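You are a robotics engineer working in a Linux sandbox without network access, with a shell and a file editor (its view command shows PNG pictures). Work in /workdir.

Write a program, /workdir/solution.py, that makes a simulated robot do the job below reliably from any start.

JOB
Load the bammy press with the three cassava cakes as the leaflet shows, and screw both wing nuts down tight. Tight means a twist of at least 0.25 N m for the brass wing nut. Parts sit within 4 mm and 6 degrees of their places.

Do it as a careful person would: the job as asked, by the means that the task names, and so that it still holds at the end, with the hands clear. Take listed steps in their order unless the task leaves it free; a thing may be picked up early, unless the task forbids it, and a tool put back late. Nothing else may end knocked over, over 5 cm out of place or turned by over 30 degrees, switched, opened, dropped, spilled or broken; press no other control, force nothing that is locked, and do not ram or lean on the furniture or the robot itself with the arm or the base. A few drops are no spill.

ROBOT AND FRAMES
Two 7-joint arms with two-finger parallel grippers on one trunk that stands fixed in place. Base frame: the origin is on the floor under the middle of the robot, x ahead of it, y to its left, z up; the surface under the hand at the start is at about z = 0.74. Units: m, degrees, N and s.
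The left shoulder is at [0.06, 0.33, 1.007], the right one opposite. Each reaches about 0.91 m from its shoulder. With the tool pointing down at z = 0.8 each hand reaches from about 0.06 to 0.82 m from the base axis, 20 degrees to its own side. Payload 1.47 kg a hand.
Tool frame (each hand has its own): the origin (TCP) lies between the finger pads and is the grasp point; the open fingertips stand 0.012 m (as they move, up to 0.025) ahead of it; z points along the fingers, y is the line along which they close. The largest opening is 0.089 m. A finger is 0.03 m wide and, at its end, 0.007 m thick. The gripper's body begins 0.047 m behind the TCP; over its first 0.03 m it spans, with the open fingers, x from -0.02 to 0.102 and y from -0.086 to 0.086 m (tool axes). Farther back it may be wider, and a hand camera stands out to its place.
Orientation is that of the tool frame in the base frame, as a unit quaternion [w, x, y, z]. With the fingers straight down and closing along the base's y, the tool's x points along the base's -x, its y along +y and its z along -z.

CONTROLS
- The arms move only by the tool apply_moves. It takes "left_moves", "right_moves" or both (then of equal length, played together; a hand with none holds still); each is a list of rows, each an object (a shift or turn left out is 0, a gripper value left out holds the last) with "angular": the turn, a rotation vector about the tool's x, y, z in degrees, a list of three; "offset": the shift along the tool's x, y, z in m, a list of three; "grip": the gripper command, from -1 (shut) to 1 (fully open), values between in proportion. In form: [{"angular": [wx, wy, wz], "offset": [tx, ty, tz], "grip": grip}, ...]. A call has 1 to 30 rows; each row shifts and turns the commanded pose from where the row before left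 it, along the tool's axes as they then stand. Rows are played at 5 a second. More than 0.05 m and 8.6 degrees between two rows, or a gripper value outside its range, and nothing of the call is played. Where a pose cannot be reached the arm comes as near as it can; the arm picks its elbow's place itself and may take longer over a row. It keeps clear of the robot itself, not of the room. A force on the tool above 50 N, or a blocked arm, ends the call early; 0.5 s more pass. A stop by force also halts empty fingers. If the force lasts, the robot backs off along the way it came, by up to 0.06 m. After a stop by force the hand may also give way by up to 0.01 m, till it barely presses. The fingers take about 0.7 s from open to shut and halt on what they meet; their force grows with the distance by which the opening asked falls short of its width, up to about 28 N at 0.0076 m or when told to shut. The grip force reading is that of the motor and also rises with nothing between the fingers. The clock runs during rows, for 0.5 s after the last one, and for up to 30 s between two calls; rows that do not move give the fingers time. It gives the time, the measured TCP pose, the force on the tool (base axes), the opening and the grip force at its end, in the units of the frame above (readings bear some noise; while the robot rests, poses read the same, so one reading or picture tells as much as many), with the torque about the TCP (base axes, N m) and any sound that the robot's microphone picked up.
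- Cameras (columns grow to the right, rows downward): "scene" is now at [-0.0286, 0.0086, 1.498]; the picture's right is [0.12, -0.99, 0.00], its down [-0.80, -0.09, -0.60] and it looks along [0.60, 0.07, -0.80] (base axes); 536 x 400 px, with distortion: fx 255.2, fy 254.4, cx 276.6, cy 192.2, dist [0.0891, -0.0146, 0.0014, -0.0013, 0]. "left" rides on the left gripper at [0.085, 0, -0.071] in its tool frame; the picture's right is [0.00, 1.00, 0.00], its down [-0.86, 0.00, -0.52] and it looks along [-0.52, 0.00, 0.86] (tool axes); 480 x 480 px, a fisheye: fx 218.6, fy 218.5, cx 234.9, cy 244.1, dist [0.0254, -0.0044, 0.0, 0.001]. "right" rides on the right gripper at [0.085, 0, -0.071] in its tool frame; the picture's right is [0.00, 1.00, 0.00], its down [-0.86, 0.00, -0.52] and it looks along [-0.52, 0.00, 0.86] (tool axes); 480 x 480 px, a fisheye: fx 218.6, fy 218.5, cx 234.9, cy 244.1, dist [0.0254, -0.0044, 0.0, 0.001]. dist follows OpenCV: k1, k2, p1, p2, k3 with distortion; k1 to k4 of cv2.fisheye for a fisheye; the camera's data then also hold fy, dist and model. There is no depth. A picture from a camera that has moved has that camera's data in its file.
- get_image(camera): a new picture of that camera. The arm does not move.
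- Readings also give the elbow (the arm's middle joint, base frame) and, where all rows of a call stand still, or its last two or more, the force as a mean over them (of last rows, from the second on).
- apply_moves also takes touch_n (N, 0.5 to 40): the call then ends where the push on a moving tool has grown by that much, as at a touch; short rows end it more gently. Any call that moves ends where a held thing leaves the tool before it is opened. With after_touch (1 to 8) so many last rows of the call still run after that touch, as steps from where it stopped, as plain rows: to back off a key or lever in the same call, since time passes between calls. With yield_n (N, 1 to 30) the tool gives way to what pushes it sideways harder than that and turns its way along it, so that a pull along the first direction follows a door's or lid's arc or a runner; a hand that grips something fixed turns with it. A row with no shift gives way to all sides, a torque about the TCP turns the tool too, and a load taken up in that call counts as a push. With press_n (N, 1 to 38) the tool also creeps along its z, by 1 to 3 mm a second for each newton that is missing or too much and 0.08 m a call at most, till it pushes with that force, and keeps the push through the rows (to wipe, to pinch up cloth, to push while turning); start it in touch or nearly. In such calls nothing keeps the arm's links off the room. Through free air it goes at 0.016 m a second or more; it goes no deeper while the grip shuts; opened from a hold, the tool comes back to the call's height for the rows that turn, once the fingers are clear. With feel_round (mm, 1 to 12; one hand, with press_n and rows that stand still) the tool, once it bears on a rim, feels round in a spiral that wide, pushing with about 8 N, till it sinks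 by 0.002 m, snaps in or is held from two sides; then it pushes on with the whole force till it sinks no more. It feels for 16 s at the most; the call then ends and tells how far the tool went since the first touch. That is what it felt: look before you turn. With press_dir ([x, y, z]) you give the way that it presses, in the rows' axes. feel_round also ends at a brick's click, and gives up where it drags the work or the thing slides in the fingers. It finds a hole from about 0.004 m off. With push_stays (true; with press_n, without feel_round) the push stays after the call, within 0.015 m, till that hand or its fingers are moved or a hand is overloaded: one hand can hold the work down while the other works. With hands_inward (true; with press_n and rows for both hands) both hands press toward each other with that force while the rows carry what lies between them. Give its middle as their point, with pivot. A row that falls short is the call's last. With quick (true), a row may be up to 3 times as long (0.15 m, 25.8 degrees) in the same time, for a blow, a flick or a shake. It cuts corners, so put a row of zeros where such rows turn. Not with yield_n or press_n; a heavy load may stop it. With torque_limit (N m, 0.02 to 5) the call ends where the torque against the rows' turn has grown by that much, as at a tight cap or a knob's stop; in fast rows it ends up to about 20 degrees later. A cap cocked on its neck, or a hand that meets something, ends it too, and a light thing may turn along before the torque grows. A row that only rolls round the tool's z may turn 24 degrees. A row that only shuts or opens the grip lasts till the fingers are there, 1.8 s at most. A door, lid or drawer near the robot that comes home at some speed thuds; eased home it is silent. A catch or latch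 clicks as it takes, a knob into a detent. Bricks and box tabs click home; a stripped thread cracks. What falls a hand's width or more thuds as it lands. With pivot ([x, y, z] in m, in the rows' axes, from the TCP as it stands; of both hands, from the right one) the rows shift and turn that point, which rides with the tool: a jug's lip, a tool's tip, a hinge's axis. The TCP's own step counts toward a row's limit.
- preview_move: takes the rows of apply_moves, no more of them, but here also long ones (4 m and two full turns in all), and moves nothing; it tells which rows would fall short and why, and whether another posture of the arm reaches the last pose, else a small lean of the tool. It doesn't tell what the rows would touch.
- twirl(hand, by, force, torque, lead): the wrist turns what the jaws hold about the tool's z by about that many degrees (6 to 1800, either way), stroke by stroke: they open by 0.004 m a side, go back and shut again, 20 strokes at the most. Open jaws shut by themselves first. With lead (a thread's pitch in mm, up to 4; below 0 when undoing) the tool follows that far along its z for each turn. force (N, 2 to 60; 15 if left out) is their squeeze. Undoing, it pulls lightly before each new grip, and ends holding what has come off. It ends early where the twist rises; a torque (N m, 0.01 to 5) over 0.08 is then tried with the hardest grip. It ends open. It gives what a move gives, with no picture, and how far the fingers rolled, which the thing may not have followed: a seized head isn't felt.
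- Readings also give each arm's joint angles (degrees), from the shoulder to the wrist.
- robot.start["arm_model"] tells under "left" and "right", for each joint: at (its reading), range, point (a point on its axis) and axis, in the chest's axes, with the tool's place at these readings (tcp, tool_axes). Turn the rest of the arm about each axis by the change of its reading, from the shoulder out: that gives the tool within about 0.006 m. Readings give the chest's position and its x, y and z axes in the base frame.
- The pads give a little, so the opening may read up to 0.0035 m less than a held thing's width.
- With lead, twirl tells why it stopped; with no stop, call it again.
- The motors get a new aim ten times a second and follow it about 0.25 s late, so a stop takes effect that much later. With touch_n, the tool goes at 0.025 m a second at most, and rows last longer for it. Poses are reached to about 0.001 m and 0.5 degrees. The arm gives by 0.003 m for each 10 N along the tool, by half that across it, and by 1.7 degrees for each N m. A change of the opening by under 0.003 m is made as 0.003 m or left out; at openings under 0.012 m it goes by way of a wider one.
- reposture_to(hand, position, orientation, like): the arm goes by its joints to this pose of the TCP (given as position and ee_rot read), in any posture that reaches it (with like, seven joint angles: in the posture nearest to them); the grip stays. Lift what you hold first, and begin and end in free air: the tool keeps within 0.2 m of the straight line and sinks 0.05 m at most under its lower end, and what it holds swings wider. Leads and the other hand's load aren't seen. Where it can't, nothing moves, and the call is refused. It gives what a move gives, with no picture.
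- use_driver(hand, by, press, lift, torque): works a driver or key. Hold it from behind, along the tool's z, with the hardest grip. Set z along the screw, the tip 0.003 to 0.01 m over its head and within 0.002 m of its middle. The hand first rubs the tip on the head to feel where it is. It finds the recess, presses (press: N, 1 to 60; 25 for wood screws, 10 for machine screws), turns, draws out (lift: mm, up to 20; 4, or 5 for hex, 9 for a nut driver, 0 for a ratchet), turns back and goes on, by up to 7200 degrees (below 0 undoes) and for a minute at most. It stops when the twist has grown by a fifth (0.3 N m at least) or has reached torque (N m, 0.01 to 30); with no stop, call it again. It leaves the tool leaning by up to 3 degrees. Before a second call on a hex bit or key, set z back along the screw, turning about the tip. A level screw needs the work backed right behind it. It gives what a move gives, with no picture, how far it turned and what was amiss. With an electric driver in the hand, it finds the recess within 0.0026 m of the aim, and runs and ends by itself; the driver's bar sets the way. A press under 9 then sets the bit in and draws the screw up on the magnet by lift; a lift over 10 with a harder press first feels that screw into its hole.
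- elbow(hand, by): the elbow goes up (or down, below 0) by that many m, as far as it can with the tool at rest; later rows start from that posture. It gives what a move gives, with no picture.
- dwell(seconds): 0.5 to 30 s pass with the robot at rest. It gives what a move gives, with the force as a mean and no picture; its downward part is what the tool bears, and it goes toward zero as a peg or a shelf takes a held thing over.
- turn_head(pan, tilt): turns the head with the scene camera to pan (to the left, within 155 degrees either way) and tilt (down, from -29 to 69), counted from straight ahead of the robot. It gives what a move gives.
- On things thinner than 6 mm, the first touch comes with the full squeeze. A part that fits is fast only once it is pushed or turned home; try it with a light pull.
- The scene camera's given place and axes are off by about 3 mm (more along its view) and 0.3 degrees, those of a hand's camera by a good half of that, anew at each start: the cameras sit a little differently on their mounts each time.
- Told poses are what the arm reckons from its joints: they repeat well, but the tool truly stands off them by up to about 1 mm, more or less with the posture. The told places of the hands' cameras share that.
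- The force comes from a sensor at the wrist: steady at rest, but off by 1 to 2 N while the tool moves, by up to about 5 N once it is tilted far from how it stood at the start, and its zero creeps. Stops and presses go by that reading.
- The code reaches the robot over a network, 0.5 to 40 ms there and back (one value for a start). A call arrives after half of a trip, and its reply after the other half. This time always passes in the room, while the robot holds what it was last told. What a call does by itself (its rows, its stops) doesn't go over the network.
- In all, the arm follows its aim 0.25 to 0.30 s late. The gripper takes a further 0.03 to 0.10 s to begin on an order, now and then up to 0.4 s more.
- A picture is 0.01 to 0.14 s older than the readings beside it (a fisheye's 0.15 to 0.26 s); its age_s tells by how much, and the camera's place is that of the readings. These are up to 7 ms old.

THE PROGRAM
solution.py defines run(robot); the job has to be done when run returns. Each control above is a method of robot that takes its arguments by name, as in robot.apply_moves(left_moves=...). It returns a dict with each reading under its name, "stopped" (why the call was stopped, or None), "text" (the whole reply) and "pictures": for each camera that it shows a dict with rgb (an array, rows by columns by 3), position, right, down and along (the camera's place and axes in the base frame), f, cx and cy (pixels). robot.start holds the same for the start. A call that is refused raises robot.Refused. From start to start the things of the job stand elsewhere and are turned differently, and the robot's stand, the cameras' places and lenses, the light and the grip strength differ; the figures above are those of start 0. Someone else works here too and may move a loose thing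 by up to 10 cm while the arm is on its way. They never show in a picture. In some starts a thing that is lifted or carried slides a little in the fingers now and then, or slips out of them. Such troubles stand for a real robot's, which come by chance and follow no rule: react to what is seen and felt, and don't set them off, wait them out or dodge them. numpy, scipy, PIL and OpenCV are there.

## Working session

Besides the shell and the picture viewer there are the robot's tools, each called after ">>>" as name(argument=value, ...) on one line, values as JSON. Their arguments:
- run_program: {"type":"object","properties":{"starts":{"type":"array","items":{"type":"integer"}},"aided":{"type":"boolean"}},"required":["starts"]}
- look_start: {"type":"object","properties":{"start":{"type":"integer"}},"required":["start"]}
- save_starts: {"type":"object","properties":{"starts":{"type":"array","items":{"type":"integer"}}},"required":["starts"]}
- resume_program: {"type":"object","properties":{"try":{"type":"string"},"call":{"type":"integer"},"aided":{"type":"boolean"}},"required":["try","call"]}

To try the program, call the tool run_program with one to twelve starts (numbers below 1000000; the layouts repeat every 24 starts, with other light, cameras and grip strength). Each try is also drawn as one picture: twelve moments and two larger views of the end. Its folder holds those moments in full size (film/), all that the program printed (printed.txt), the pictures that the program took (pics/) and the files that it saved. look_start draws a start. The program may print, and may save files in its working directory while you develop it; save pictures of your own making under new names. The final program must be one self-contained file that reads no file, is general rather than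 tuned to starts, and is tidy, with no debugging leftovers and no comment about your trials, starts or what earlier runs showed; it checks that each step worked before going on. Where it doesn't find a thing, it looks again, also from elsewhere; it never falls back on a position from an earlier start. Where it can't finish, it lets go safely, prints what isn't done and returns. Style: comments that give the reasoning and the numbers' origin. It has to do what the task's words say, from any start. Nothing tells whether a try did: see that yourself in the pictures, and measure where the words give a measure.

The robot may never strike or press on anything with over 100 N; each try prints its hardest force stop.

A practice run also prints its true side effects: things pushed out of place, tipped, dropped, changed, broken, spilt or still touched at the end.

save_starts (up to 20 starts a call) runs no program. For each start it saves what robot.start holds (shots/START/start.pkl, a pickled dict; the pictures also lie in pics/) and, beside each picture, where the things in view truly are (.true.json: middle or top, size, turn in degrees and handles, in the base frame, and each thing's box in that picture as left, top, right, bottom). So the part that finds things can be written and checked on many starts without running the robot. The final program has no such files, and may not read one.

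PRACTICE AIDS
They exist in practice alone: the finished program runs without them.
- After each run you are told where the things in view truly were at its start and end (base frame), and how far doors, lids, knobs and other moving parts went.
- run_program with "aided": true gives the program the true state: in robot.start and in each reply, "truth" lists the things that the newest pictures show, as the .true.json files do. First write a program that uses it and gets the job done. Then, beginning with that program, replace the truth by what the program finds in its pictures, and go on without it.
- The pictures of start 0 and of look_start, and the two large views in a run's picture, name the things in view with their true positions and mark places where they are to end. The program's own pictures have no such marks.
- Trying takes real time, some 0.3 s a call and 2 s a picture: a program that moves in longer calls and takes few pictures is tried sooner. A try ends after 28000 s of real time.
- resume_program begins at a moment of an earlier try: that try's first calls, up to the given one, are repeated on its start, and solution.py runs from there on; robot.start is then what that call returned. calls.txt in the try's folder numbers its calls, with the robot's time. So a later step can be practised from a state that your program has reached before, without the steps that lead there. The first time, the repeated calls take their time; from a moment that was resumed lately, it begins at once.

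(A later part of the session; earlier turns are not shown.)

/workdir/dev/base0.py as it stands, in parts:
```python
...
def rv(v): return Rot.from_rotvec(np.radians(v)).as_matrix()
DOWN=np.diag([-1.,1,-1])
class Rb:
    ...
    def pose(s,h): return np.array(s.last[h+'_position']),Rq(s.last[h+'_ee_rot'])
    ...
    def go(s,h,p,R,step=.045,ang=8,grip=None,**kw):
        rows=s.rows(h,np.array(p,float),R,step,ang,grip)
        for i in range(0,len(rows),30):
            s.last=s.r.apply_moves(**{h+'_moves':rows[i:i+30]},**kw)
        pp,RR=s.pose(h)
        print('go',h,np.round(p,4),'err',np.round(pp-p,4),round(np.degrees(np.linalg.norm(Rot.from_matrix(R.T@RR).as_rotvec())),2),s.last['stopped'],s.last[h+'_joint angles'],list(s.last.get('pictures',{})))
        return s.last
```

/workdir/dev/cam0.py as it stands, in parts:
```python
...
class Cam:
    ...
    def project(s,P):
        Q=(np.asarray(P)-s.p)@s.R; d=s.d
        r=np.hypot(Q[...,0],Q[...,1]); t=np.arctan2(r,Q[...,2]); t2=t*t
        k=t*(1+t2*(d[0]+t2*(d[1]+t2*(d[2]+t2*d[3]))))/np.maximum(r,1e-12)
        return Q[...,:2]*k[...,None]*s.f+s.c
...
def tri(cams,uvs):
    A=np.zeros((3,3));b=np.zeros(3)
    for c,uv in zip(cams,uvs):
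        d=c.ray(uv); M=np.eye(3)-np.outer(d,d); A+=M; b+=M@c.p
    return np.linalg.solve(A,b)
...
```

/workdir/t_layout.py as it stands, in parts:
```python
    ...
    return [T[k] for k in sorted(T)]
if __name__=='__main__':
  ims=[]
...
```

View /workdir/v/a.png

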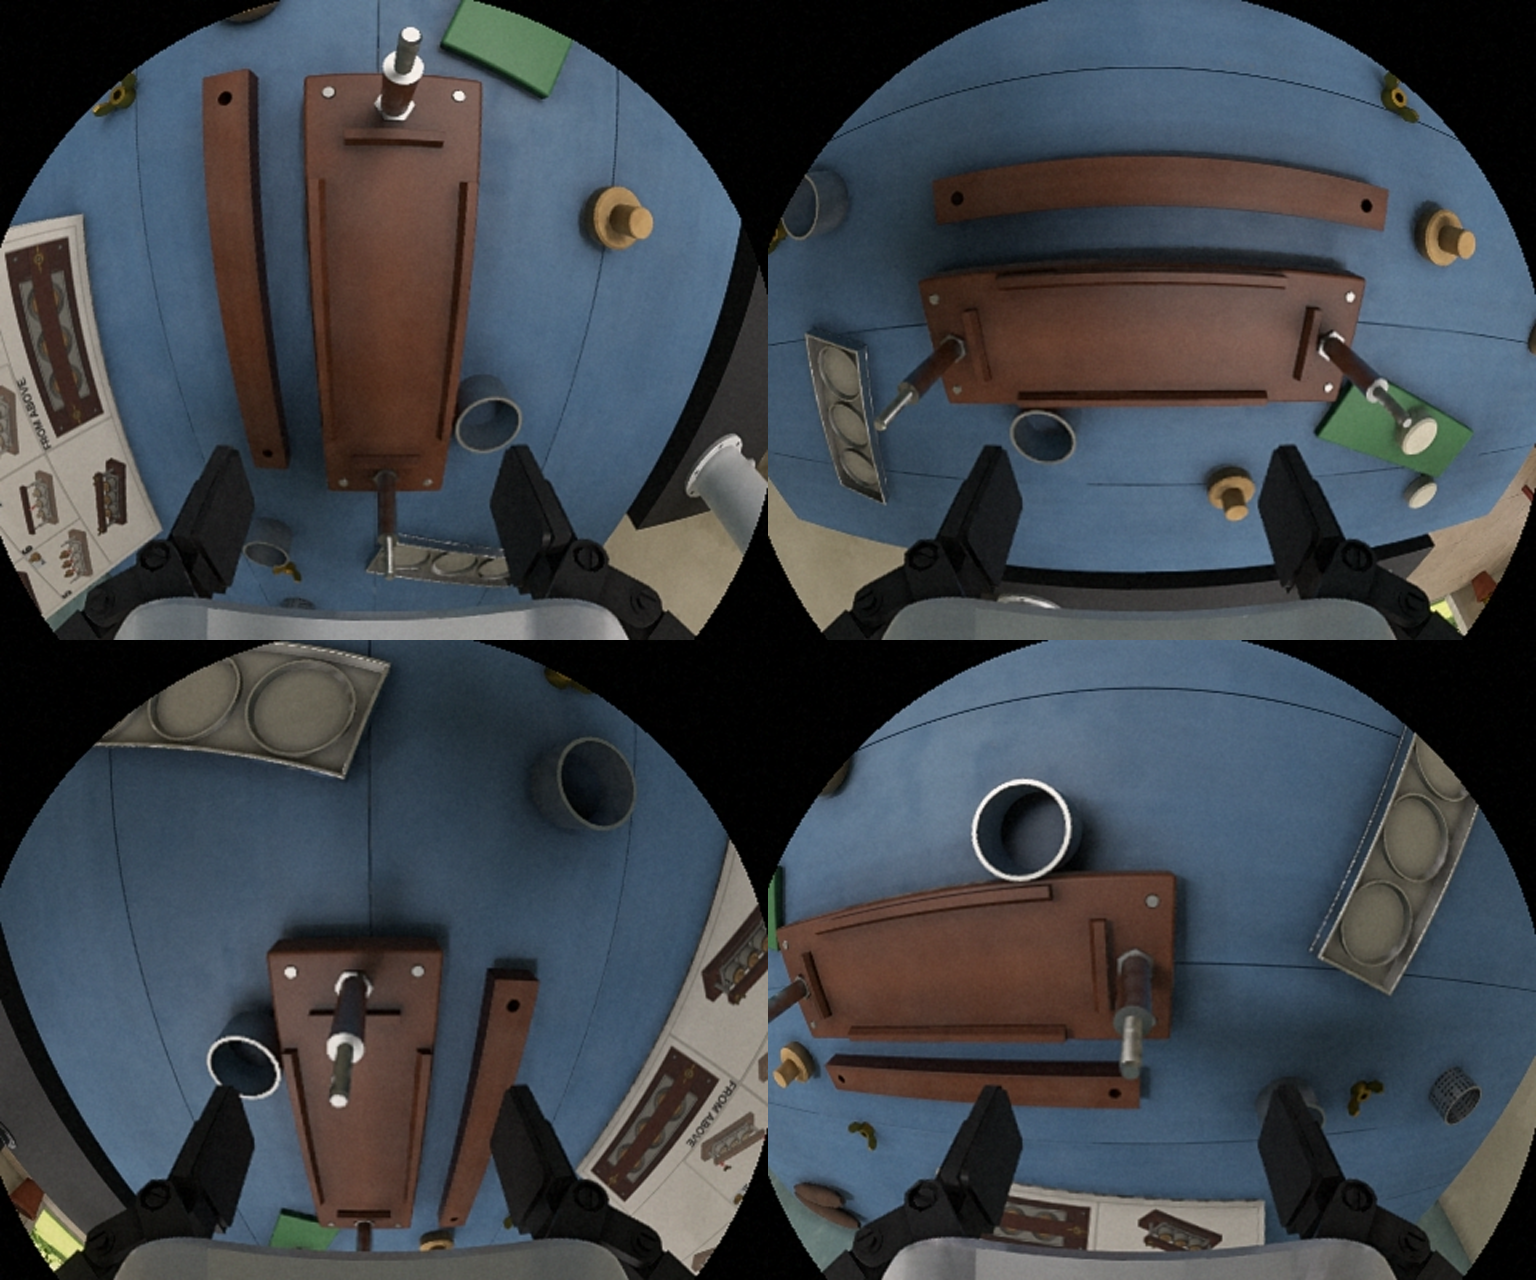

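```bash
cd /workdir; cat > dev/m1.py <<'E'
import sys; sys.path.insert(0,'dev')
from cam0 import *
from scipy.optimize import least_squares
L=pickle.load(open('runs/005_start0/log.pkl','rb'))
C=[Cam(l['pic']) for l in L]
s=lambda x,y,ox=0,oy=0:(np.array([x-ox,y-oy])+.5)/1.6-.5
pts={'nFR':[(14,s(328,92)),(16,s(1351,297,768))],'nNR':[(14,s(459,96)),(16,s(1328,387,768))],
'nFL':[(20,s(418,972,0,640)),(16,s(934,299,768))],'nNL':[(20,s(291,972,0,640)),(23,s(1153,901,768,640))],
'hR':[(14,s(224,98)),(16,s(1366,206,768))],'hL':[(20,s(513,1005,0,640)),(16,s(957,199,768))],
'tipL':[(20,s(339,1101,0,640)),(23,s(1130,1070,768,640)),(16,s(880,427,768))],'shL':[(20,s(346,1047,0,640)),(23,s(1133,1018,768,640))],
'tipR':[(14,s(410,35)),(16,s(1407,423,768))]}
P={k:tri([C[i] for i,_ in v],[u for _,u in v]) for k,v in pts.items()}
for k,v in P.items(): print(k,v.round(4))
def blob(c,P,bright,r=.0045):
    uv=c.project(P)
    if np.hypot(*(uv-240))>235 or uv[1]>280: return None
    g=np.arange(-.008,.00801,.0002); X,Y=np.meshgrid(g,g,indexing='ij')
    cen=P.copy()
    for it in range(4):
        m=c.project(np.stack([X+cen[0],Y+cen[1],X*0+cen[2]],-1)).astype(np.float32)
        im=cv2.remap(c.rgb.astype(np.float32),m[...,0],m[...,1],cv2.INTER_CUBIC)
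        v=im[...,2] if bright else -im[...,0]
        rr=np.hypot(X,Y); bg=np.median(v[(rr>.0065)&(rr<.008)]); top=np.percentile(v[rr<.005],90)
        w=np.clip((v-bg)/(top-bg)*2.5-.75,0,1)*(rr<.007)
        cen[:2]+=[(w*X).sum()/w.sum(),(w*Y).sum()/w.sum()]
    return c.project(cen),np.sqrt(w.sum()*.04/np.pi)
names=['nFR','nNR','nFL','nNL','hR','hL']
obs=[]
for i in range(12,28):
    for j,k in enumerate(names):
        b=blob(C[i],P[k],k[0]=='n')
        if b is not None and 2<b[1]<6: obs.append((i,j,b[0],b[1]))
def res(x):
    cs={i:Cam(L[i]['pic'],x[:6]) for i in range(12,28)}
    return np.concatenate([cs[i].project(x[6+3*j:9+3*j])-uv for i,j,uv,_ in obs])
x0=np.r_[np.zeros(6),np.concatenate([P[k] for k in names])]
r=least_squares(res,x0,loss='soft_l1',f_scale=.3,x_scale=.001)
print('corr',r.x[:3]*1e3,np.degrees(r.x[3:6]),'rms',np.sqrt(np.mean(r.fun**2)),np.median(abs(r.fun)),len(obs))
for j,k in enumerate(names): print(k,r.x[6+3*j:9+3*j].round(4),np.median([o[3] for o in obs if o[1]==j]))
np.save('dev/corr0.npy',r.x)
E
python3 dev/m1.py
```

```text
nFR [ 0.6288 -0.0351  0.7726]
nNR [ 0.5497 -0.0358  0.7693]
nFL [0.6268 0.2762 0.7702]
nNL [0.5484 0.2758 0.7715]
hR [ 0.698  -0.043   0.7636]
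hL [0.6971 0.2491 0.7604]
tipL [0.5871 0.2653 0.875 ]
shL [0.5871 0.2653 0.8384]
tipR [ 0.5893 -0.025   0.8761]
corr [ 1.637568   -4.51500496  3.33577031] [-0.16582671  0.20889186  0.04385141] rms 1.5492665756716273 0.13066268201886544 68
nFR [ 0.628  -0.0394  0.7625] 3.3955965
nNR [ 0.5479 -0.0397  0.7617] 3.484508
nFL [0.6281 0.2764 0.7614] 3.8007498
nNL [0.5484 0.2764 0.7622] 3.4455829
hR [ 0.6991 -0.0478  0.7525] 4.788937
hL [0.7001 0.2484 0.7527] 4.924779
```

```bash
cd /workdir; cat >> dev/m1.py <<'E'
e=np.linalg.norm(r.fun.reshape(-1,2),axis=1); print([(o[0],o[1],round(x,1)) for o,x in zip(obs,e) if x>.6])
obs=[o for o,x in zip(obs,e) if x<1]
def res2(x): return np.r_[res(x),(x[20]-.762)*1e4,(x[23]-.762)*1e4]
r=least_squares(res2,x0,loss='soft_l1',f_scale=.3,x_scale=.001)
print('corr',r.x[:3]*1e3,np.degrees(r.x[3:6]),'rms',np.sqrt(np.mean(r.fun**2)),np.median(abs(r.fun)),len(obs))
for j,k in enumerate(names): print(k,r.x[6+3*j:9+3*j].round(4),np.median([o[3] for o in obs if o[1]==j]))
np.save('dev/corr0.npy',r.x)
C=[Cam(l['pic'],r.x[:6]) for l in L]
P={k:tri([C[i] for i,_ in v],[u for _,u in v]) for k,v in pts.items()}
for k,v in P.items(): print(k,v.round(4))
E
python3 dev/m1.py | tail -18
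```

```text
hL [0.7001 0.2484 0.7527] 4.924779
[(12, 3, np.float64(1.5)), (19, 2, np.float64(0.7)), (21, 0, np.float64(7.4)), (21, 3, np.float64(0.8)), (23, 2, np.float64(6.5)), (24, 0, np.float64(7.4)), (24, 2, np.float64(8.5)), (24, 3, np.float64(7.7)), (25, 0, np.float64(0.9)), (26, 1, np.float64(6.0))]
corr [ 1.46935431  0.28357588 -4.84131316] [-0.17362538  0.24143186  0.06768295] rms 0.18845453948958837 0.09536683458338757 61
nFR [ 0.628  -0.0397  0.7714] 3.3798084
nNR [ 0.5478 -0.0398  0.7709] 3.464131
nFL [0.6283 0.2765 0.7708] 3.681622
nNL [0.5484 0.2765 0.7714] 3.3616254
hR [ 0.6991 -0.0478  0.762 ] 4.788937
hL [0.7002 0.2484 0.762 ] 4.924779
nFR [ 0.6282 -0.0392  0.773 ]
nNR [ 0.548  -0.0395  0.7709]
nFL [0.6285 0.276  0.7711]
nNL [0.5486 0.277  0.7717]
hR [ 0.6988 -0.0472  0.7632]
hL [0.6999 0.2486 0.7617]
tipL [0.5878 0.266  0.877 ]
shL [0.5881 0.2664 0.8399]
tipR [ 0.5882 -0.0292  0.8781]
```

```bash
cd /workdir; cat > dev/m2.py <<'E'
import sys; sys.path.insert(0,'dev')
from cam0 import *
L=pickle.load(open('runs/005_start0/log.pkl','rb'))
corr=np.load('dev/corr0.npy')[:6]
C=[Cam(l['pic'],corr) for l in L]
def view(c,o,ex,ey,a,b,res,step=.01):
    o,ex,ey=map(np.array,(o,ex,ey))
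    U,V=np.meshgrid(np.arange(a[0],a[1],res),np.arange(b[0],b[1],res))
    uv=c.project(o+U[...,None]*ex+V[...,None]*ey).astype(np.float32)
    im=cv2.remap(c.rgb,uv[...,0],uv[...,1],cv2.INTER_CUBIC)[...,::-1]
    im=(255*(im/255.)**.7).astype(np.uint8).copy()
    for u in np.arange(np.ceil(a[0]/step)*step,a[1],step):
        X=int(round((u-a[0])/res)); cv2.line(im,(X,0),(X,10),(0,255,255)); cv2.putText(im,'%d'%round(u*1e3),(X-10,22),0,.35,(0,255,255))
        for v in np.arange(np.ceil(b[0]/step)*step,b[1],step):
            Y=int(round((v-b[0])/res)); im[Y:Y+2,X:X+2]=(0,255,255)
    for v in np.arange(np.ceil(b[0]/step)*step,b[1],step):
        Y=int(round((v-b[0])/res)); cv2.putText(im,'%d'%round(v*1e3),(2,Y+4),0,.35,(0,255,255))
    return im
if __name__=='__main__':
    o=[.5881,.1184,.770]
    ims=[view(C[14],o,[0,-1,0],[-1,0,0],(0,.18),(-.065,.065),.00025),view(C[14],np.add(o,[0,0,.006]),[0,-1,0],[-1,0,0],(0,.18),(-.065,.065),.00025)]
    a=np.radians(-19); ex=[np.cos(a),np.sin(a),0]; ey=[np.sin(a),-np.cos(a),0]
    ims2=[view(C[29],[.484,.473,z],ex,ey,(-.045,.135),(-.05,.05),.00025) for z in (.758,.746)]
    ims3=[view(C[i],[.5881,y,.77],e,[0,0,-1],(-.045,.045),(-.12,.01),.00025) for i,y,e in [(20,.2664,[1,0,0]),(23,.2664,[0,1,0]),(21,.2664,[0,1,0]),(22,.2664,[1,0,0])]]
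    cv2.imwrite('v/a.png',np.vstack([np.hstack(ims),np.hstack(ims2),np.hstack(ims3)[:,:1440]]))
E
python3 dev/m2.py
```

```text
(no output)
```

View /workdir/v/a.png

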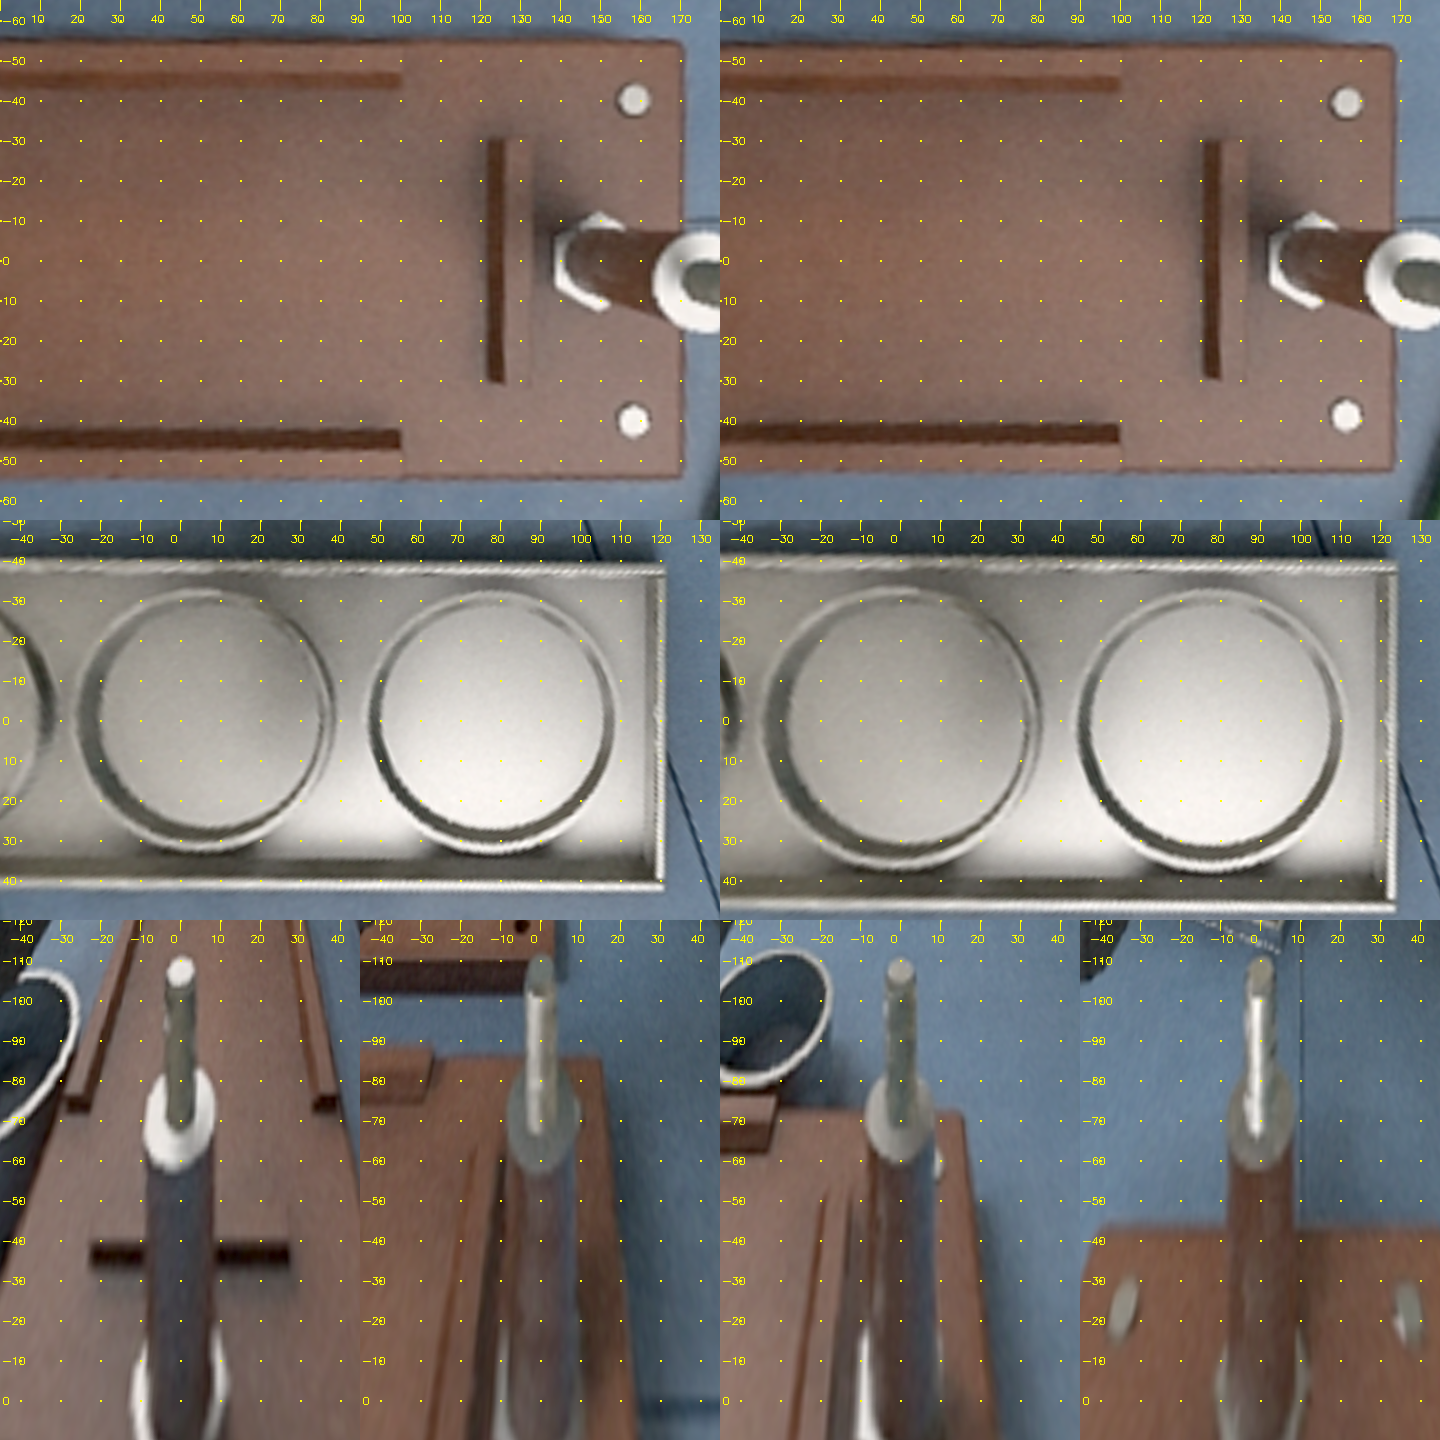

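```bash
cd /workdir; cat >> dev/base0.py <<'E'
def Rz(a): return rv([0,0,a])
SH={'left':np.array([.06,.33]),'right':np.array([.06,-.33])}
def quat(R):
    q=Rot.from_matrix(R).as_quat(); return [float(q[3]),float(q[0]),float(q[1]),float(q[2])]
def repo(b,h,p,R):
    p=np.array(p,float); d=p[:2]-SH[h]; az=np.degrees(np.arctan2(d[1],d[0])); psi=np.degrees(np.arctan2(R[1,1],R[0,1]))-90
    phi=(psi-az)%360-180; sg=1 if h=='left' else -1
    t=time.time()
    b.last=b.r.reposture_to(hand=h,position=p.tolist(),orientation=quat(R),like=[-sg*az,20,0,95,0,65,sg*phi])
    pp,RR=b.pose(h); print('repo',h,p,np.round(pp-p,4),b.last['stopped'],b.last[h+'_joint angles'],round(phi),round(az),b.last['t'],round(time.time()-t,2))
E
cat dev/base0.py > solution.py; cat >> solution.py <<'E'
def run(robot):
    b=Rb(robot); log=[]
    def snap(h,tag):
        b.last=robot.dwell(seconds=0.5)
        t=time.time()
        r=robot.get_image(camera=h)
        log.append(dict(tag=tag,hand=h,pic=r['pictures'][h],last={k:v for k,v in b.last.items() if k not in('pictures','text')},truth=r.get('truth')))
    try:
        # gripper portrait
        repo(b,'right',[.40,-.25,1.05],DOWN)
        repo(b,'left',[.42,.10,.93],Rz(90)@DOWN)
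        repo(b,'right',[.42,-.15,.99],Rz(90)@rv([0,-55,0])@DOWN)
        snap('right','grip front')
        for psi in (180,):
            repo(b,'left',[.42,.10,.93],Rz(psi)@DOWN); snap('right','grip side')
        b.go('left',[.42,.10,.93],Rz(225)@DOWN);b.go('left',[.42,.10,.93],Rz(270)@DOWN)
        for g in (1,.4,-.4,-1):
            b.last=robot.apply_moves(left_moves=[{'grip':g}]); snap('right','grip back')
        b.last=robot.apply_moves(left_moves=[{'grip':1}])
        repo(b,'right',[.35,-.45,1.05],Rz(90)@DOWN)
        # calibration + details, left
        for psi in (0,90,180,270):
            repo(b,'left',[.588,.118,.93],Rz(psi)@DOWN); snap('left','press')
        repo(b,'left',[.588,.118,.93],Rz(90)@DOWN)
        b.go('left',[.588,.118,.83],Rz(90)@DOWN); snap('left','fence')
        b.go('left',[.588,.118,.79],Rz(90)@DOWN,grip=0); snap('left','fence')
        b.go('left',[.588,.118,.80],Rz(180)@DOWN); snap('left','fence')
        b.go('left',[.588,.118,.95],Rz(180)@DOWN,grip=1)
        repo(b,'left',[.35,.5,1.05],Rz(180)@DOWN)
        # right: calibration, nut, cake, plunger
        for psi in (100,170,240,310):
            repo(b,'right',[.56,.05,.93],Rz(psi)@DOWN); snap('right','press')
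        repo(b,'right',[.61,-.407,.93],Rz(60)@DOWN)
        for psi in (60,150,240,320):
            b.go('right',[.61,-.407,.81],Rz(psi)@DOWN); snap('right','plunger')
        b.go('right',[.61,-.407,.9],Rz(320)@DOWN)
        repo(b,'right',[.363,-.275,.9],Rz(60)@DOWN)
        for psi in (60,150,240,320):
            b.go('right',[.363,-.275,.79],Rz(psi)@DOWN); snap('right','cake')
        b.go('right',[.363,-.275,.9],Rz(320)@DOWN)
        repo(b,'right',[.70,-.12,.9],Rz(200)@rv([0,20,0])@DOWN)
        repo(b,'right',[.76,-.09,.87],Rz(200)@rv([0,30,0])@DOWN); snap('right','nut')
        n=[t for t in log[-1]['truth'] if 'nut' in t['name'] and t['centre'][1]<.1]; print(n)
        c=np.array(n[0]['centre'])
        b.go('right',c+[-.01,0,.035],Rz(200)@rv([0,30,0])@DOWN); snap('right','nut')
        b.go('right',c+[-.01,0,.035],Rz(200)@rv([0,45,0])@DOWN); snap('right','nut')
        b.go('right',c+[-.01,0,.05],Rz(20)@rv([0,-30,0])@Rz(100)@DOWN); snap('right','nut')
        b.go('right',c+[-.01,0,.07],Rz(20)@rv([0,-30,0])@Rz(30)@DOWN); snap('right','nut')
    finally:
        pickle.dump(log,open('log.pkl','wb'))
E
```

```text
(no output)
```

>>> run_program(starts=[0], aided=true)

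```text
start 0: the program ran to its end; ended at 136 s after 104 calls; force stops 0; side effects: none; picture: runs/006_start0/film.png
truly, at the start (base frame, m): drip pan middle [0.484, 0.473, 0.749], turned -19.0 degrees; pierced ring middle [0.731, 0.635, 0.759], turned 31.0 degrees; cassava cake middle [0.485, -0.184, 0.763], turned -124.0 degrees; wooden plunger middle [0.41, 0.026, 0.763], turned 43.0 degrees; pierced ring middle [0.731, 0.406, 0.759], turned -16.0 degrees; cassava cake middle [0.363, -0.275, 0.751], turned -43.0 degrees; wooden plunger middle [0.69, -0.141, 0.763], turned 129.0 degrees; pierced ring middle [0.503, 0.205, 0.759], turned 124.0 degrees; cassava cake middle [0.735, -0.341, 0.751], turned 23.0 degrees; wooden plunger middle [0.61, -0.407, 0.763], turned -11.0 degrees; press bar middle [0.699, 0.102, 0.751], turned -90.0 degrees; brass wing nut middle [0.723, 0.491, 0.752], turned -34.0 degrees; brass wing nut middle [0.798, -0.079, 0.752], turned -146.0 degrees; cassava board middle [0.471, -0.192, 0.746], turned -111.0 degrees
truly, at the end (base frame, m): drip pan middle [0.484, 0.473, 0.749], turned -19.0 degrees; pierced ring middle [0.731, 0.635, 0.759], turned 31.0 degrees; cassava cake middle [0.485, -0.184, 0.763], turned -124.0 degrees; wooden plunger middle [0.41, 0.026, 0.763], turned 43.0 degrees; pierced ring middle [0.731, 0.406, 0.759], turned -16.0 degrees; cassava cake middle [0.363, -0.275, 0.751], turned -43.0 degrees; wooden plunger middle [0.69, -0.141, 0.763], turned 129.0 degrees; pierced ring middle [0.503, 0.205, 0.759], turned 124.0 degrees; cassava cake middle [0.735, -0.341, 0.751], turned 23.0 degrees; press bar middle [0.699, 0.102, 0.751], turned -90.0 degrees; brass wing nut middle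 [0.723, 0.491, 0.752], turned -34.0 degrees; brass wing nut middle [0.798, -0.079, 0.752], turned -146.0 degrees; leaflet middle [0.976, 0.208, 0.873], turned -97.0 degrees; cassava board middle [0.471, -0.192, 0.746], turned -111.0 degrees; cassava root middle [1.02, -0.38, 0.759], turned -78.0 degrees; cassava root middle [1.086, -0.41, 0.759], turned -96.0 degrees
5.4, 33.0, 2.6, 77.6, -1.6, 69.3, -21.9] 23 37 71.8 1.57
repo right [0.56 0.05 0.93] [-0.0001 -0.0002  0.    ] None [34.1, 33.1, 4.3, 77.5, -2.4, 69.5, -91.3] 93 37 75.0 1.71
repo right [ 0.61  -0.407  0.93 ] [0.     0.     0.0001] None [-6.3, 18.0, -1.9, 100.1, 0.8, 61.9, 111.6] -112 -8 80.7 3.93
go right [ 0.61  -0.407  0.81 ] err [ 0.0007 -0.0006  0.0009] 0.11 None [-5.9, 27.4, -2.3, 107.2, 1.6, 45.3, 110.9] []
go right [ 0.61  -0.407  0.81 ] err [-0.0007  0.     -0.0005] 0.36 None [-21.2, 28.2, 14.6, 107.3, -9.5, 45.8, 28.1] []
go right [ 0.61  -0.407  0.81 ] err [-0.0012  0.0007 -0.0012] 0.28 None [-35.7, 31.5, 31.1, 106.8, -21.3, 47.8, -53.8] []
go right [ 0.61  -0.407  0.81 ] err [-0.0004 -0.0003 -0.0003] 0.35 None [-47.9, 37.0, 45.8, 105.9, -33.8, 51.4, -125.9] []
go right [ 0.61  -0.407  0.9  ] err [0.0002 0.0001 0.0007] 0.29 None [-51.4, 29.2, 51.5, 101.4, -25.5, 62.0, -131.0] []
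repo right [ 0.363 -0.275  0.9  ] [-0.0003 -0.0001  0.0001] None [-32.5, -36.1, 41.5, 153.2, 27.0, 58.4, 107.9] -130 10 103.0 4.37
go right [ 0.363 -0.275  0.79 ] err [0.0006 0.001  0.    ] 0.38 None [-40.1, -14.4, 55.2, 160.5, 24.7, 30.3, 112.8] []
go right [ 0.363 -0.275  0.79 ] err [-0.0005  0.      0.    ] 0.17 None [-24.5, -11.5, 37.9, 161.4, 14.6, 28.5, 30.0] []
go right [ 0.363 -0.275  0.79 ] err [-0.0004 -0.0002 -0.0004] 0.28 None [-10.8, -10.0, 22.9, 161.8, 8.1, 27.6, -55.5] []
go right [ 0.363 -0.275  0.79 ] err [-0.0005 -0.0001 -0.0004] 0.42 None [0.3, -9.4, 10.6, 161.7, 4.4, 27.7, -133.4] []
go right [ 0.363 -0.275  0.9  ] err [-0.0006 -0.0003 -0.0001] 0.28 None [-1.6, -28.1, 11.9, 154.5, 6.6, 53.3, -135.1] []
repo right [ 0.7  -0.12  0.9 ] [ 0.0007 -0.0002  0.0002] None [38.6, 32.4, -24.9, 93.6, 21.7, 37.9, -15.4] 2 18 121.1 3.19
repo right [ 0.76 -0.09  0.87] [-0.0005  0.0004  0.0004] None [39.9, 44.9, -26.7, 84.4, 36.3, 27.5, -23.5] 1 19 122.1 0.77
[{'name': 'brass wing nut', 'centre': [0.798, -0.079, 0.752], 'size': [0.046, 0.022, 0.024], 'yaw': -146.0, 'tilt': 0, 'foot_top_z': [0.74, 0.764]}]
go right [ 0.788 -0.079  0.787] err [ 0.     -0.0005 -0.0005] 0.14 None [34.6, 58.7, -21.6, 73.1, 37.7, 23.8, -23.5] []
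go right [ 0.788 -0.079  0.787] err [0.0009 0.001  0.0005] 0.37 None [24.1, 56.2, 0.1, 81.7, 47.5, -4.0, -44.2] []
go right [ 0.788 -0.079  0.802] err [-0.0003 -0.0011 -0.0004] 0.4 None [44.0, 61.9, -37.7, 71.9, 57.2, 31.4, 47.7] []
go right [ 0.788 -0.079  0.822] err [0.     0.0006 0.0006] 0.29 None [48.7, 63.6, -47.1, 71.4, 64.8, 37.0, 116.6] []
```

```bash
cd /workdir; head -22 runs/006_start0/printed.txt | cut -c1-200; python3 -c "
import sys; sys.path.insert(0,'dev')
from cam0 import *
import importlib.util
src=open('dev/m2.py').read(); exec(src[src.index('def view'):src.index('if __name__')])
L=pickle.load(open('runs/006_start0/log.pkl','rb'))
print([(i,l['tag']) for i,l in enumerate(L)])
C=[Cam(l['pic']) for l in L]
ims=[view(C[1],[.42,.10,.93],[1,0,0],[0,0,-1],(-.07,.125),(-.2,.04),.0004)]+[view(C[i],[.42,.10,.93],[1,0,0],[0,0,-1],(-.0975,.0975),(-.2,.04),.0004) for i in (0,2,3,4,5)]
ims=[i[:600,:487] for i in ims]
cv2.imwrite('v/a.png',np.vstack([np.hstack(ims[:3]),np.hstack(ims[3:])]))
"
```

```text
repo right [ 0.4  -0.25  1.05] [-0.0003  0.0001 -0.0002] None [49.9, -29.8, -28.8, 127.3, -14.0, 79.6, -153.0] 167 13 1.2 0.88
repo left [0.42 0.1  0.93] [ 0.      0.0004 -0.0001] None [36.7, -5.8, -4.1, 129.7, -0.5, 55.9, -56.9] -57 -33 3.6 1.35
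repo right [ 0.42 -0.15  0.99] [ 0.0005 -0.0002  0.0002] None [38.7, -19.5, -35.1, 142.7, 52.1, 60.8, 65.1] -117 27 8.6 3.65
repo left [0.42 0.1  0.93] [0.0002 0.0004 0.0001] None [31.2, -5.7, 1.3, 129.6, 0.2, 56.0, 32.4] 33 -33 12.2 2.01
go left [0.42 0.1  0.93] err [0.0003 0.0006 0.    ] 0.41 None [28.6, -5.5, 4.0, 129.4, 0.1, 56.3, 77.5] []
go left [0.42 0.1  0.93] err [-0.0002 -0.001   0.0002] 0.48 None [25.9, -5.5, 6.4, 129.4, 1.3, 56.2, 121.7] []
repo right [ 0.35 -0.45  1.05] [-0.0003 -0.0005 -0.0001] None [-22.7, -32.5, -0.1, 132.9, 0.3, 79.6, 67.0] -68 -22 28.6 1.68
repo left [0.588 0.118 0.93 ] [-0.0002  0.0003 -0.0001] None [18.4, 20.7, 4.1, 96.2, -1.7, 63.2, -156.9] -158 -22 34.8 4.31
repo left [0.588 0.118 0.93 ] [-0.0004  0.0002 -0.0001] None [22.4, 20.6, -0.7, 96.4, 0.5, 63.0, -68.2] -68 -22 38.3 1.6
repo left [0.588 0.118 0.93 ] [-0.0001 -0.0004  0.0002] None [23.8, 20.7, -2.2, 96.2, 0.9, 63.1, 21.5] 22 -22 41.9 1.92
repo left [0.588 0.118 0.93 ] [ 0.0001 -0.0005  0.0002] None [23.5, 20.6, -1.8, 96.4, 0.8, 62.9, 111.6] 112 -22 45.4 1.92
repo left [0.588 0.118 0.93 ] [ 0.0002 -0.0001  0.0002] None [18.4, 20.6, 4.1, 96.4, -1.7, 62.9, -67.2] -68 -22 50.7 2.88
go left [0.588 0.118 0.83 ] err [-0.0002  0.      0.0009] 0.16 None [20.5, 27.8, 1.6, 102.8, -0.9, 49.6, -67.5] []
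go left [0.588 0.118 0.79 ] err [ 0.0017 -0.0004  0.0033] 0.16 None [20.4, 31.6, 1.7, 103.8, -1.3, 44.4, -67.3] []
go left [0.588 0.118 0.8  ] err [-0.0014  0.     -0.0027] 0.28 None [34.3, 31.6, -14.0, 104.2, 10.6, 45.5, 15.0] []
go left [0.588 0.118 0.95 ] err [-0.0001  0.     -0.0006] 0.62 None [36.7, 20.8, -17.5, 93.8, 6.5, 66.6, 18.0] []
repo left [0.35 0.5  1.05] [ 0.0005 -0.0002  0.0002] None [-30.3, -28.0, 0.0, 129.7, -0.1, 78.2, -30.1] -30 30 63.5 2.35
repo right [0.56 0.05 0.93] [-0.0008  0.0016  0.0002] None [41.2, 33.3, -5.4, 77.1, 3.2, 69.8, 115.9] -117 37 65.5 2.01
repo right [0.56 0.05 0.93] [-0.0002  0.0001  0.0001] None [37.6, 33.1, -0.4, 77.4, 0.0, 69.5, 47.3] -47 37 68.7 2.07
repo right [0.56 0.05 0.93] [-0.0001 -0.0001 -0.0002] None [35.4, 33.0, 2.6, 77.6, -1.6, 69.3, -21.9] 23 37 71.8 1.57
repo right [0.56 0.05 0.93] [-0.0001 -0.0002  0.    ] None [34.1, 33.1, 4.3, 77.5, -2.4, 69.5, -91.3] 93 37 75.0 1.71
repo right [ 0.61  -0.407  0.93 ] [0.     0.     0.0001] None [-6.3, 18.0, -1.9, 100.1, 0.8, 61.9, 111.6] -112 -8 80.7 3.93
[(0, 'grip front'), (1, 'grip side'), (2, 'grip back'), (3, 'grip back'), (4, 'grip back'), (5, 'grip back'), (6, 'press'), (7, 'press'), (8, 'press'), (9, 'press'), (10, 'fence'), (11, 'fence'), (12, 'fence'), (13, 'press'), (14, 'press'), (15, 'press'), (16, 'press'), (17, 'plunger'), (18, 'plunger'), (19, 'plunger'), (20, 'plunger'), (21, 'cake'), (22, 'cake'), (23, 'cake'), (24, 'cake'), (25, 'nut'), (26, 'nut'), (27, 'nut'), (28, 'nut'), (29, 'nut')]
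```

View /workdir/v/a.png

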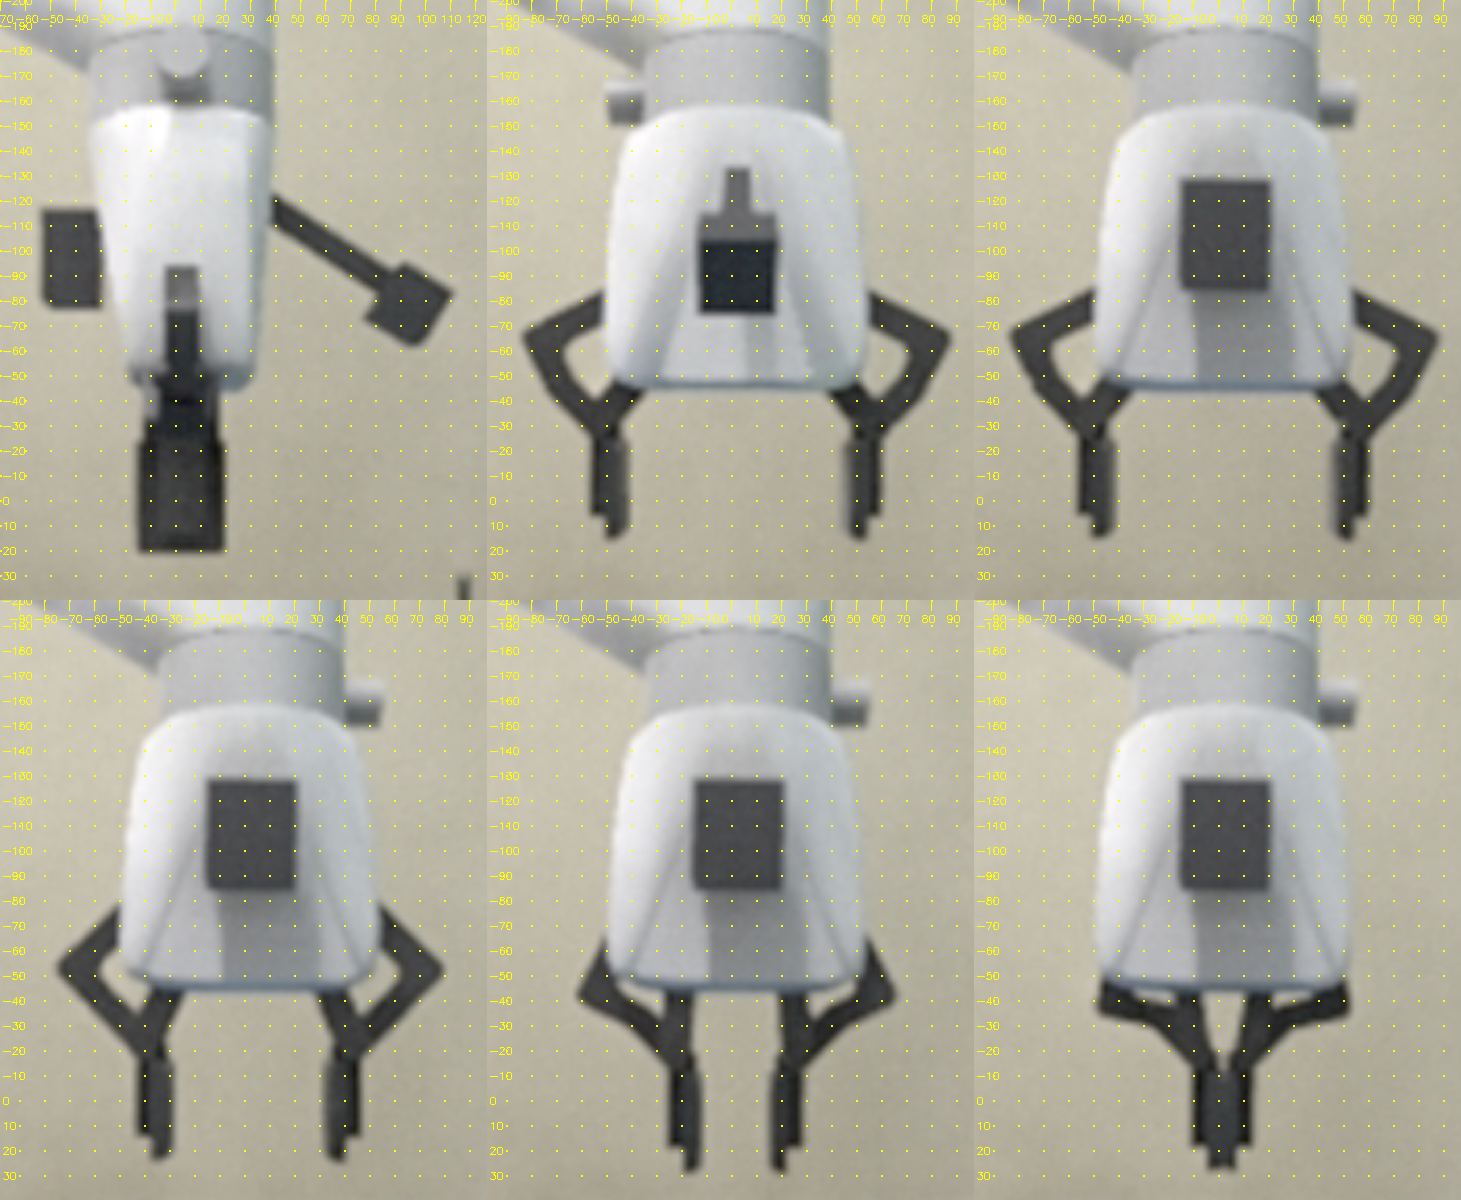

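```bash
cd /workdir; cat > dev/cal0.py <<'E'
import sys; sys.path.insert(0,'dev')
from cam0 import *
from scipy.optimize import least_squares
src=open('dev/m1.py').read(); exec(src[src.index('def blob'):src.index("names=")])
src=open('dev/m2.py').read(); exec(src[src.index('def view'):src.index('if __name__')])
def calib(L,I,c0=np.zeros(6),pose=(.5881,.1184,0)):
    loc=np.array([[a*.04,b*.158,.771] for a in(1,-1) for b in (1,-1)])
    W=lambda x:loc@Rot.from_rotvec([0,0,x[8]]).as_matrix().T+[x[6],x[7],0]
    x=np.r_[c0,pose]
    for it in range(3):
        obs=[]
        for i in I:
            c=Cam(L[i]['pic'],x[:6])
            for j,P in enumerate(W(x)):
                b=blob(c,P,True)
                if b is not None and 2.7<b[1]<4.2: obs.append((i,j,b[0]))
        r=least_squares(lambda x:np.concatenate([Cam(L[i]['pic'],x[:6]).project(W(x)[j])-uv for i,j,uv in obs]),x,loss='cauchy',f_scale=.3 if it else 2,x_scale=.001); x=r.x
    print(len(obs),'corr',(x[:3]*1e3).round(2),np.degrees(x[3:6]).round(3),x[6:8].round(4),np.degrees(x[8]).round(3),np.median(abs(r.fun)).round(3))
    return x
E
python3 -c "
exec(open('dev/cal0.py').read())
L=pickle.load(open('runs/006_start0/log.pkl','rb'))
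xl=calib(L,[6,7,8,9],np.load('dev/corr0.npy')[:6]); xr=calib(L,[13,14,15,16]); np.save('dev/corr0r.npy',xr)
C=[Cam(l['pic'],(xl if l['hand']=='left' else xr)[:6]) for l in L]
def crop(i,P,r,sc):
    u,v=C[i].project(np.array(P)).round().astype(int)
    im=cv2.getRectSubPix(C[i].rgb,(2*r,2*r),(float(u),float(v)))[...,::-1]
    return cv2.resize((255*(im/255.)**.7).astype(np.uint8),(sc,sc),interpolation=cv2.INTER_CUBIC)
r1=[crop(i,[.798,-.079,.752],50,380) for i in (26,27,28,29)]
pl=[t for t in L[18]['truth'] if 'plunger' in t['name']]; print(pl)
r2=[crop(i,[.61,-.407,.765],60,380) for i in (17,18)]+[crop(i,[.363,-.275,.752],60,380) for i in (21,22)]
r3=[cv2.resize((255*(C[i].rgb[:380,50:430,::-1]/255.)**.7).astype(np.uint8),(760,760),interpolation=cv2.INTER_CUBIC) for i in (11,12)]
cv2.imwrite('v/a.png',np.vstack([np.hstack(r1),np.hstack(r2),np.hstack(r3)]))
"
```

```text
12 corr [-25.94   3.51  -2.65] [ -0.118   9.56  -14.902] [0.588  0.1182] 17.564 0.12
13 corr [45.81 12.23  3.26] [ -0.348 -16.174  26.645] [0.6201 0.0956] -31.419 0.076
[{'name': 'wooden plunger', 'centre': [0.41, 0.026, 0.763], 'size': [0.051, 0.051, 0.046], 'yaw': 43.0, 'tilt': 0, 'foot_top_z': [0.74, 0.786]}, {'name': 'wooden plunger', 'centre': [0.69, -0.141, 0.763], 'size': [0.051, 0.051, 0.046], 'yaw': 129.0, 'tilt': 0, 'foot_top_z': [0.74, 0.786]}, {'name': 'wooden plunger', 'centre': [0.61, -0.407, 0.763], 'size': [0.051, 0.051, 0.046], 'yaw': -11.0, 'tilt': 0, 'foot_top_z': [0.74, 0.786]}]
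```

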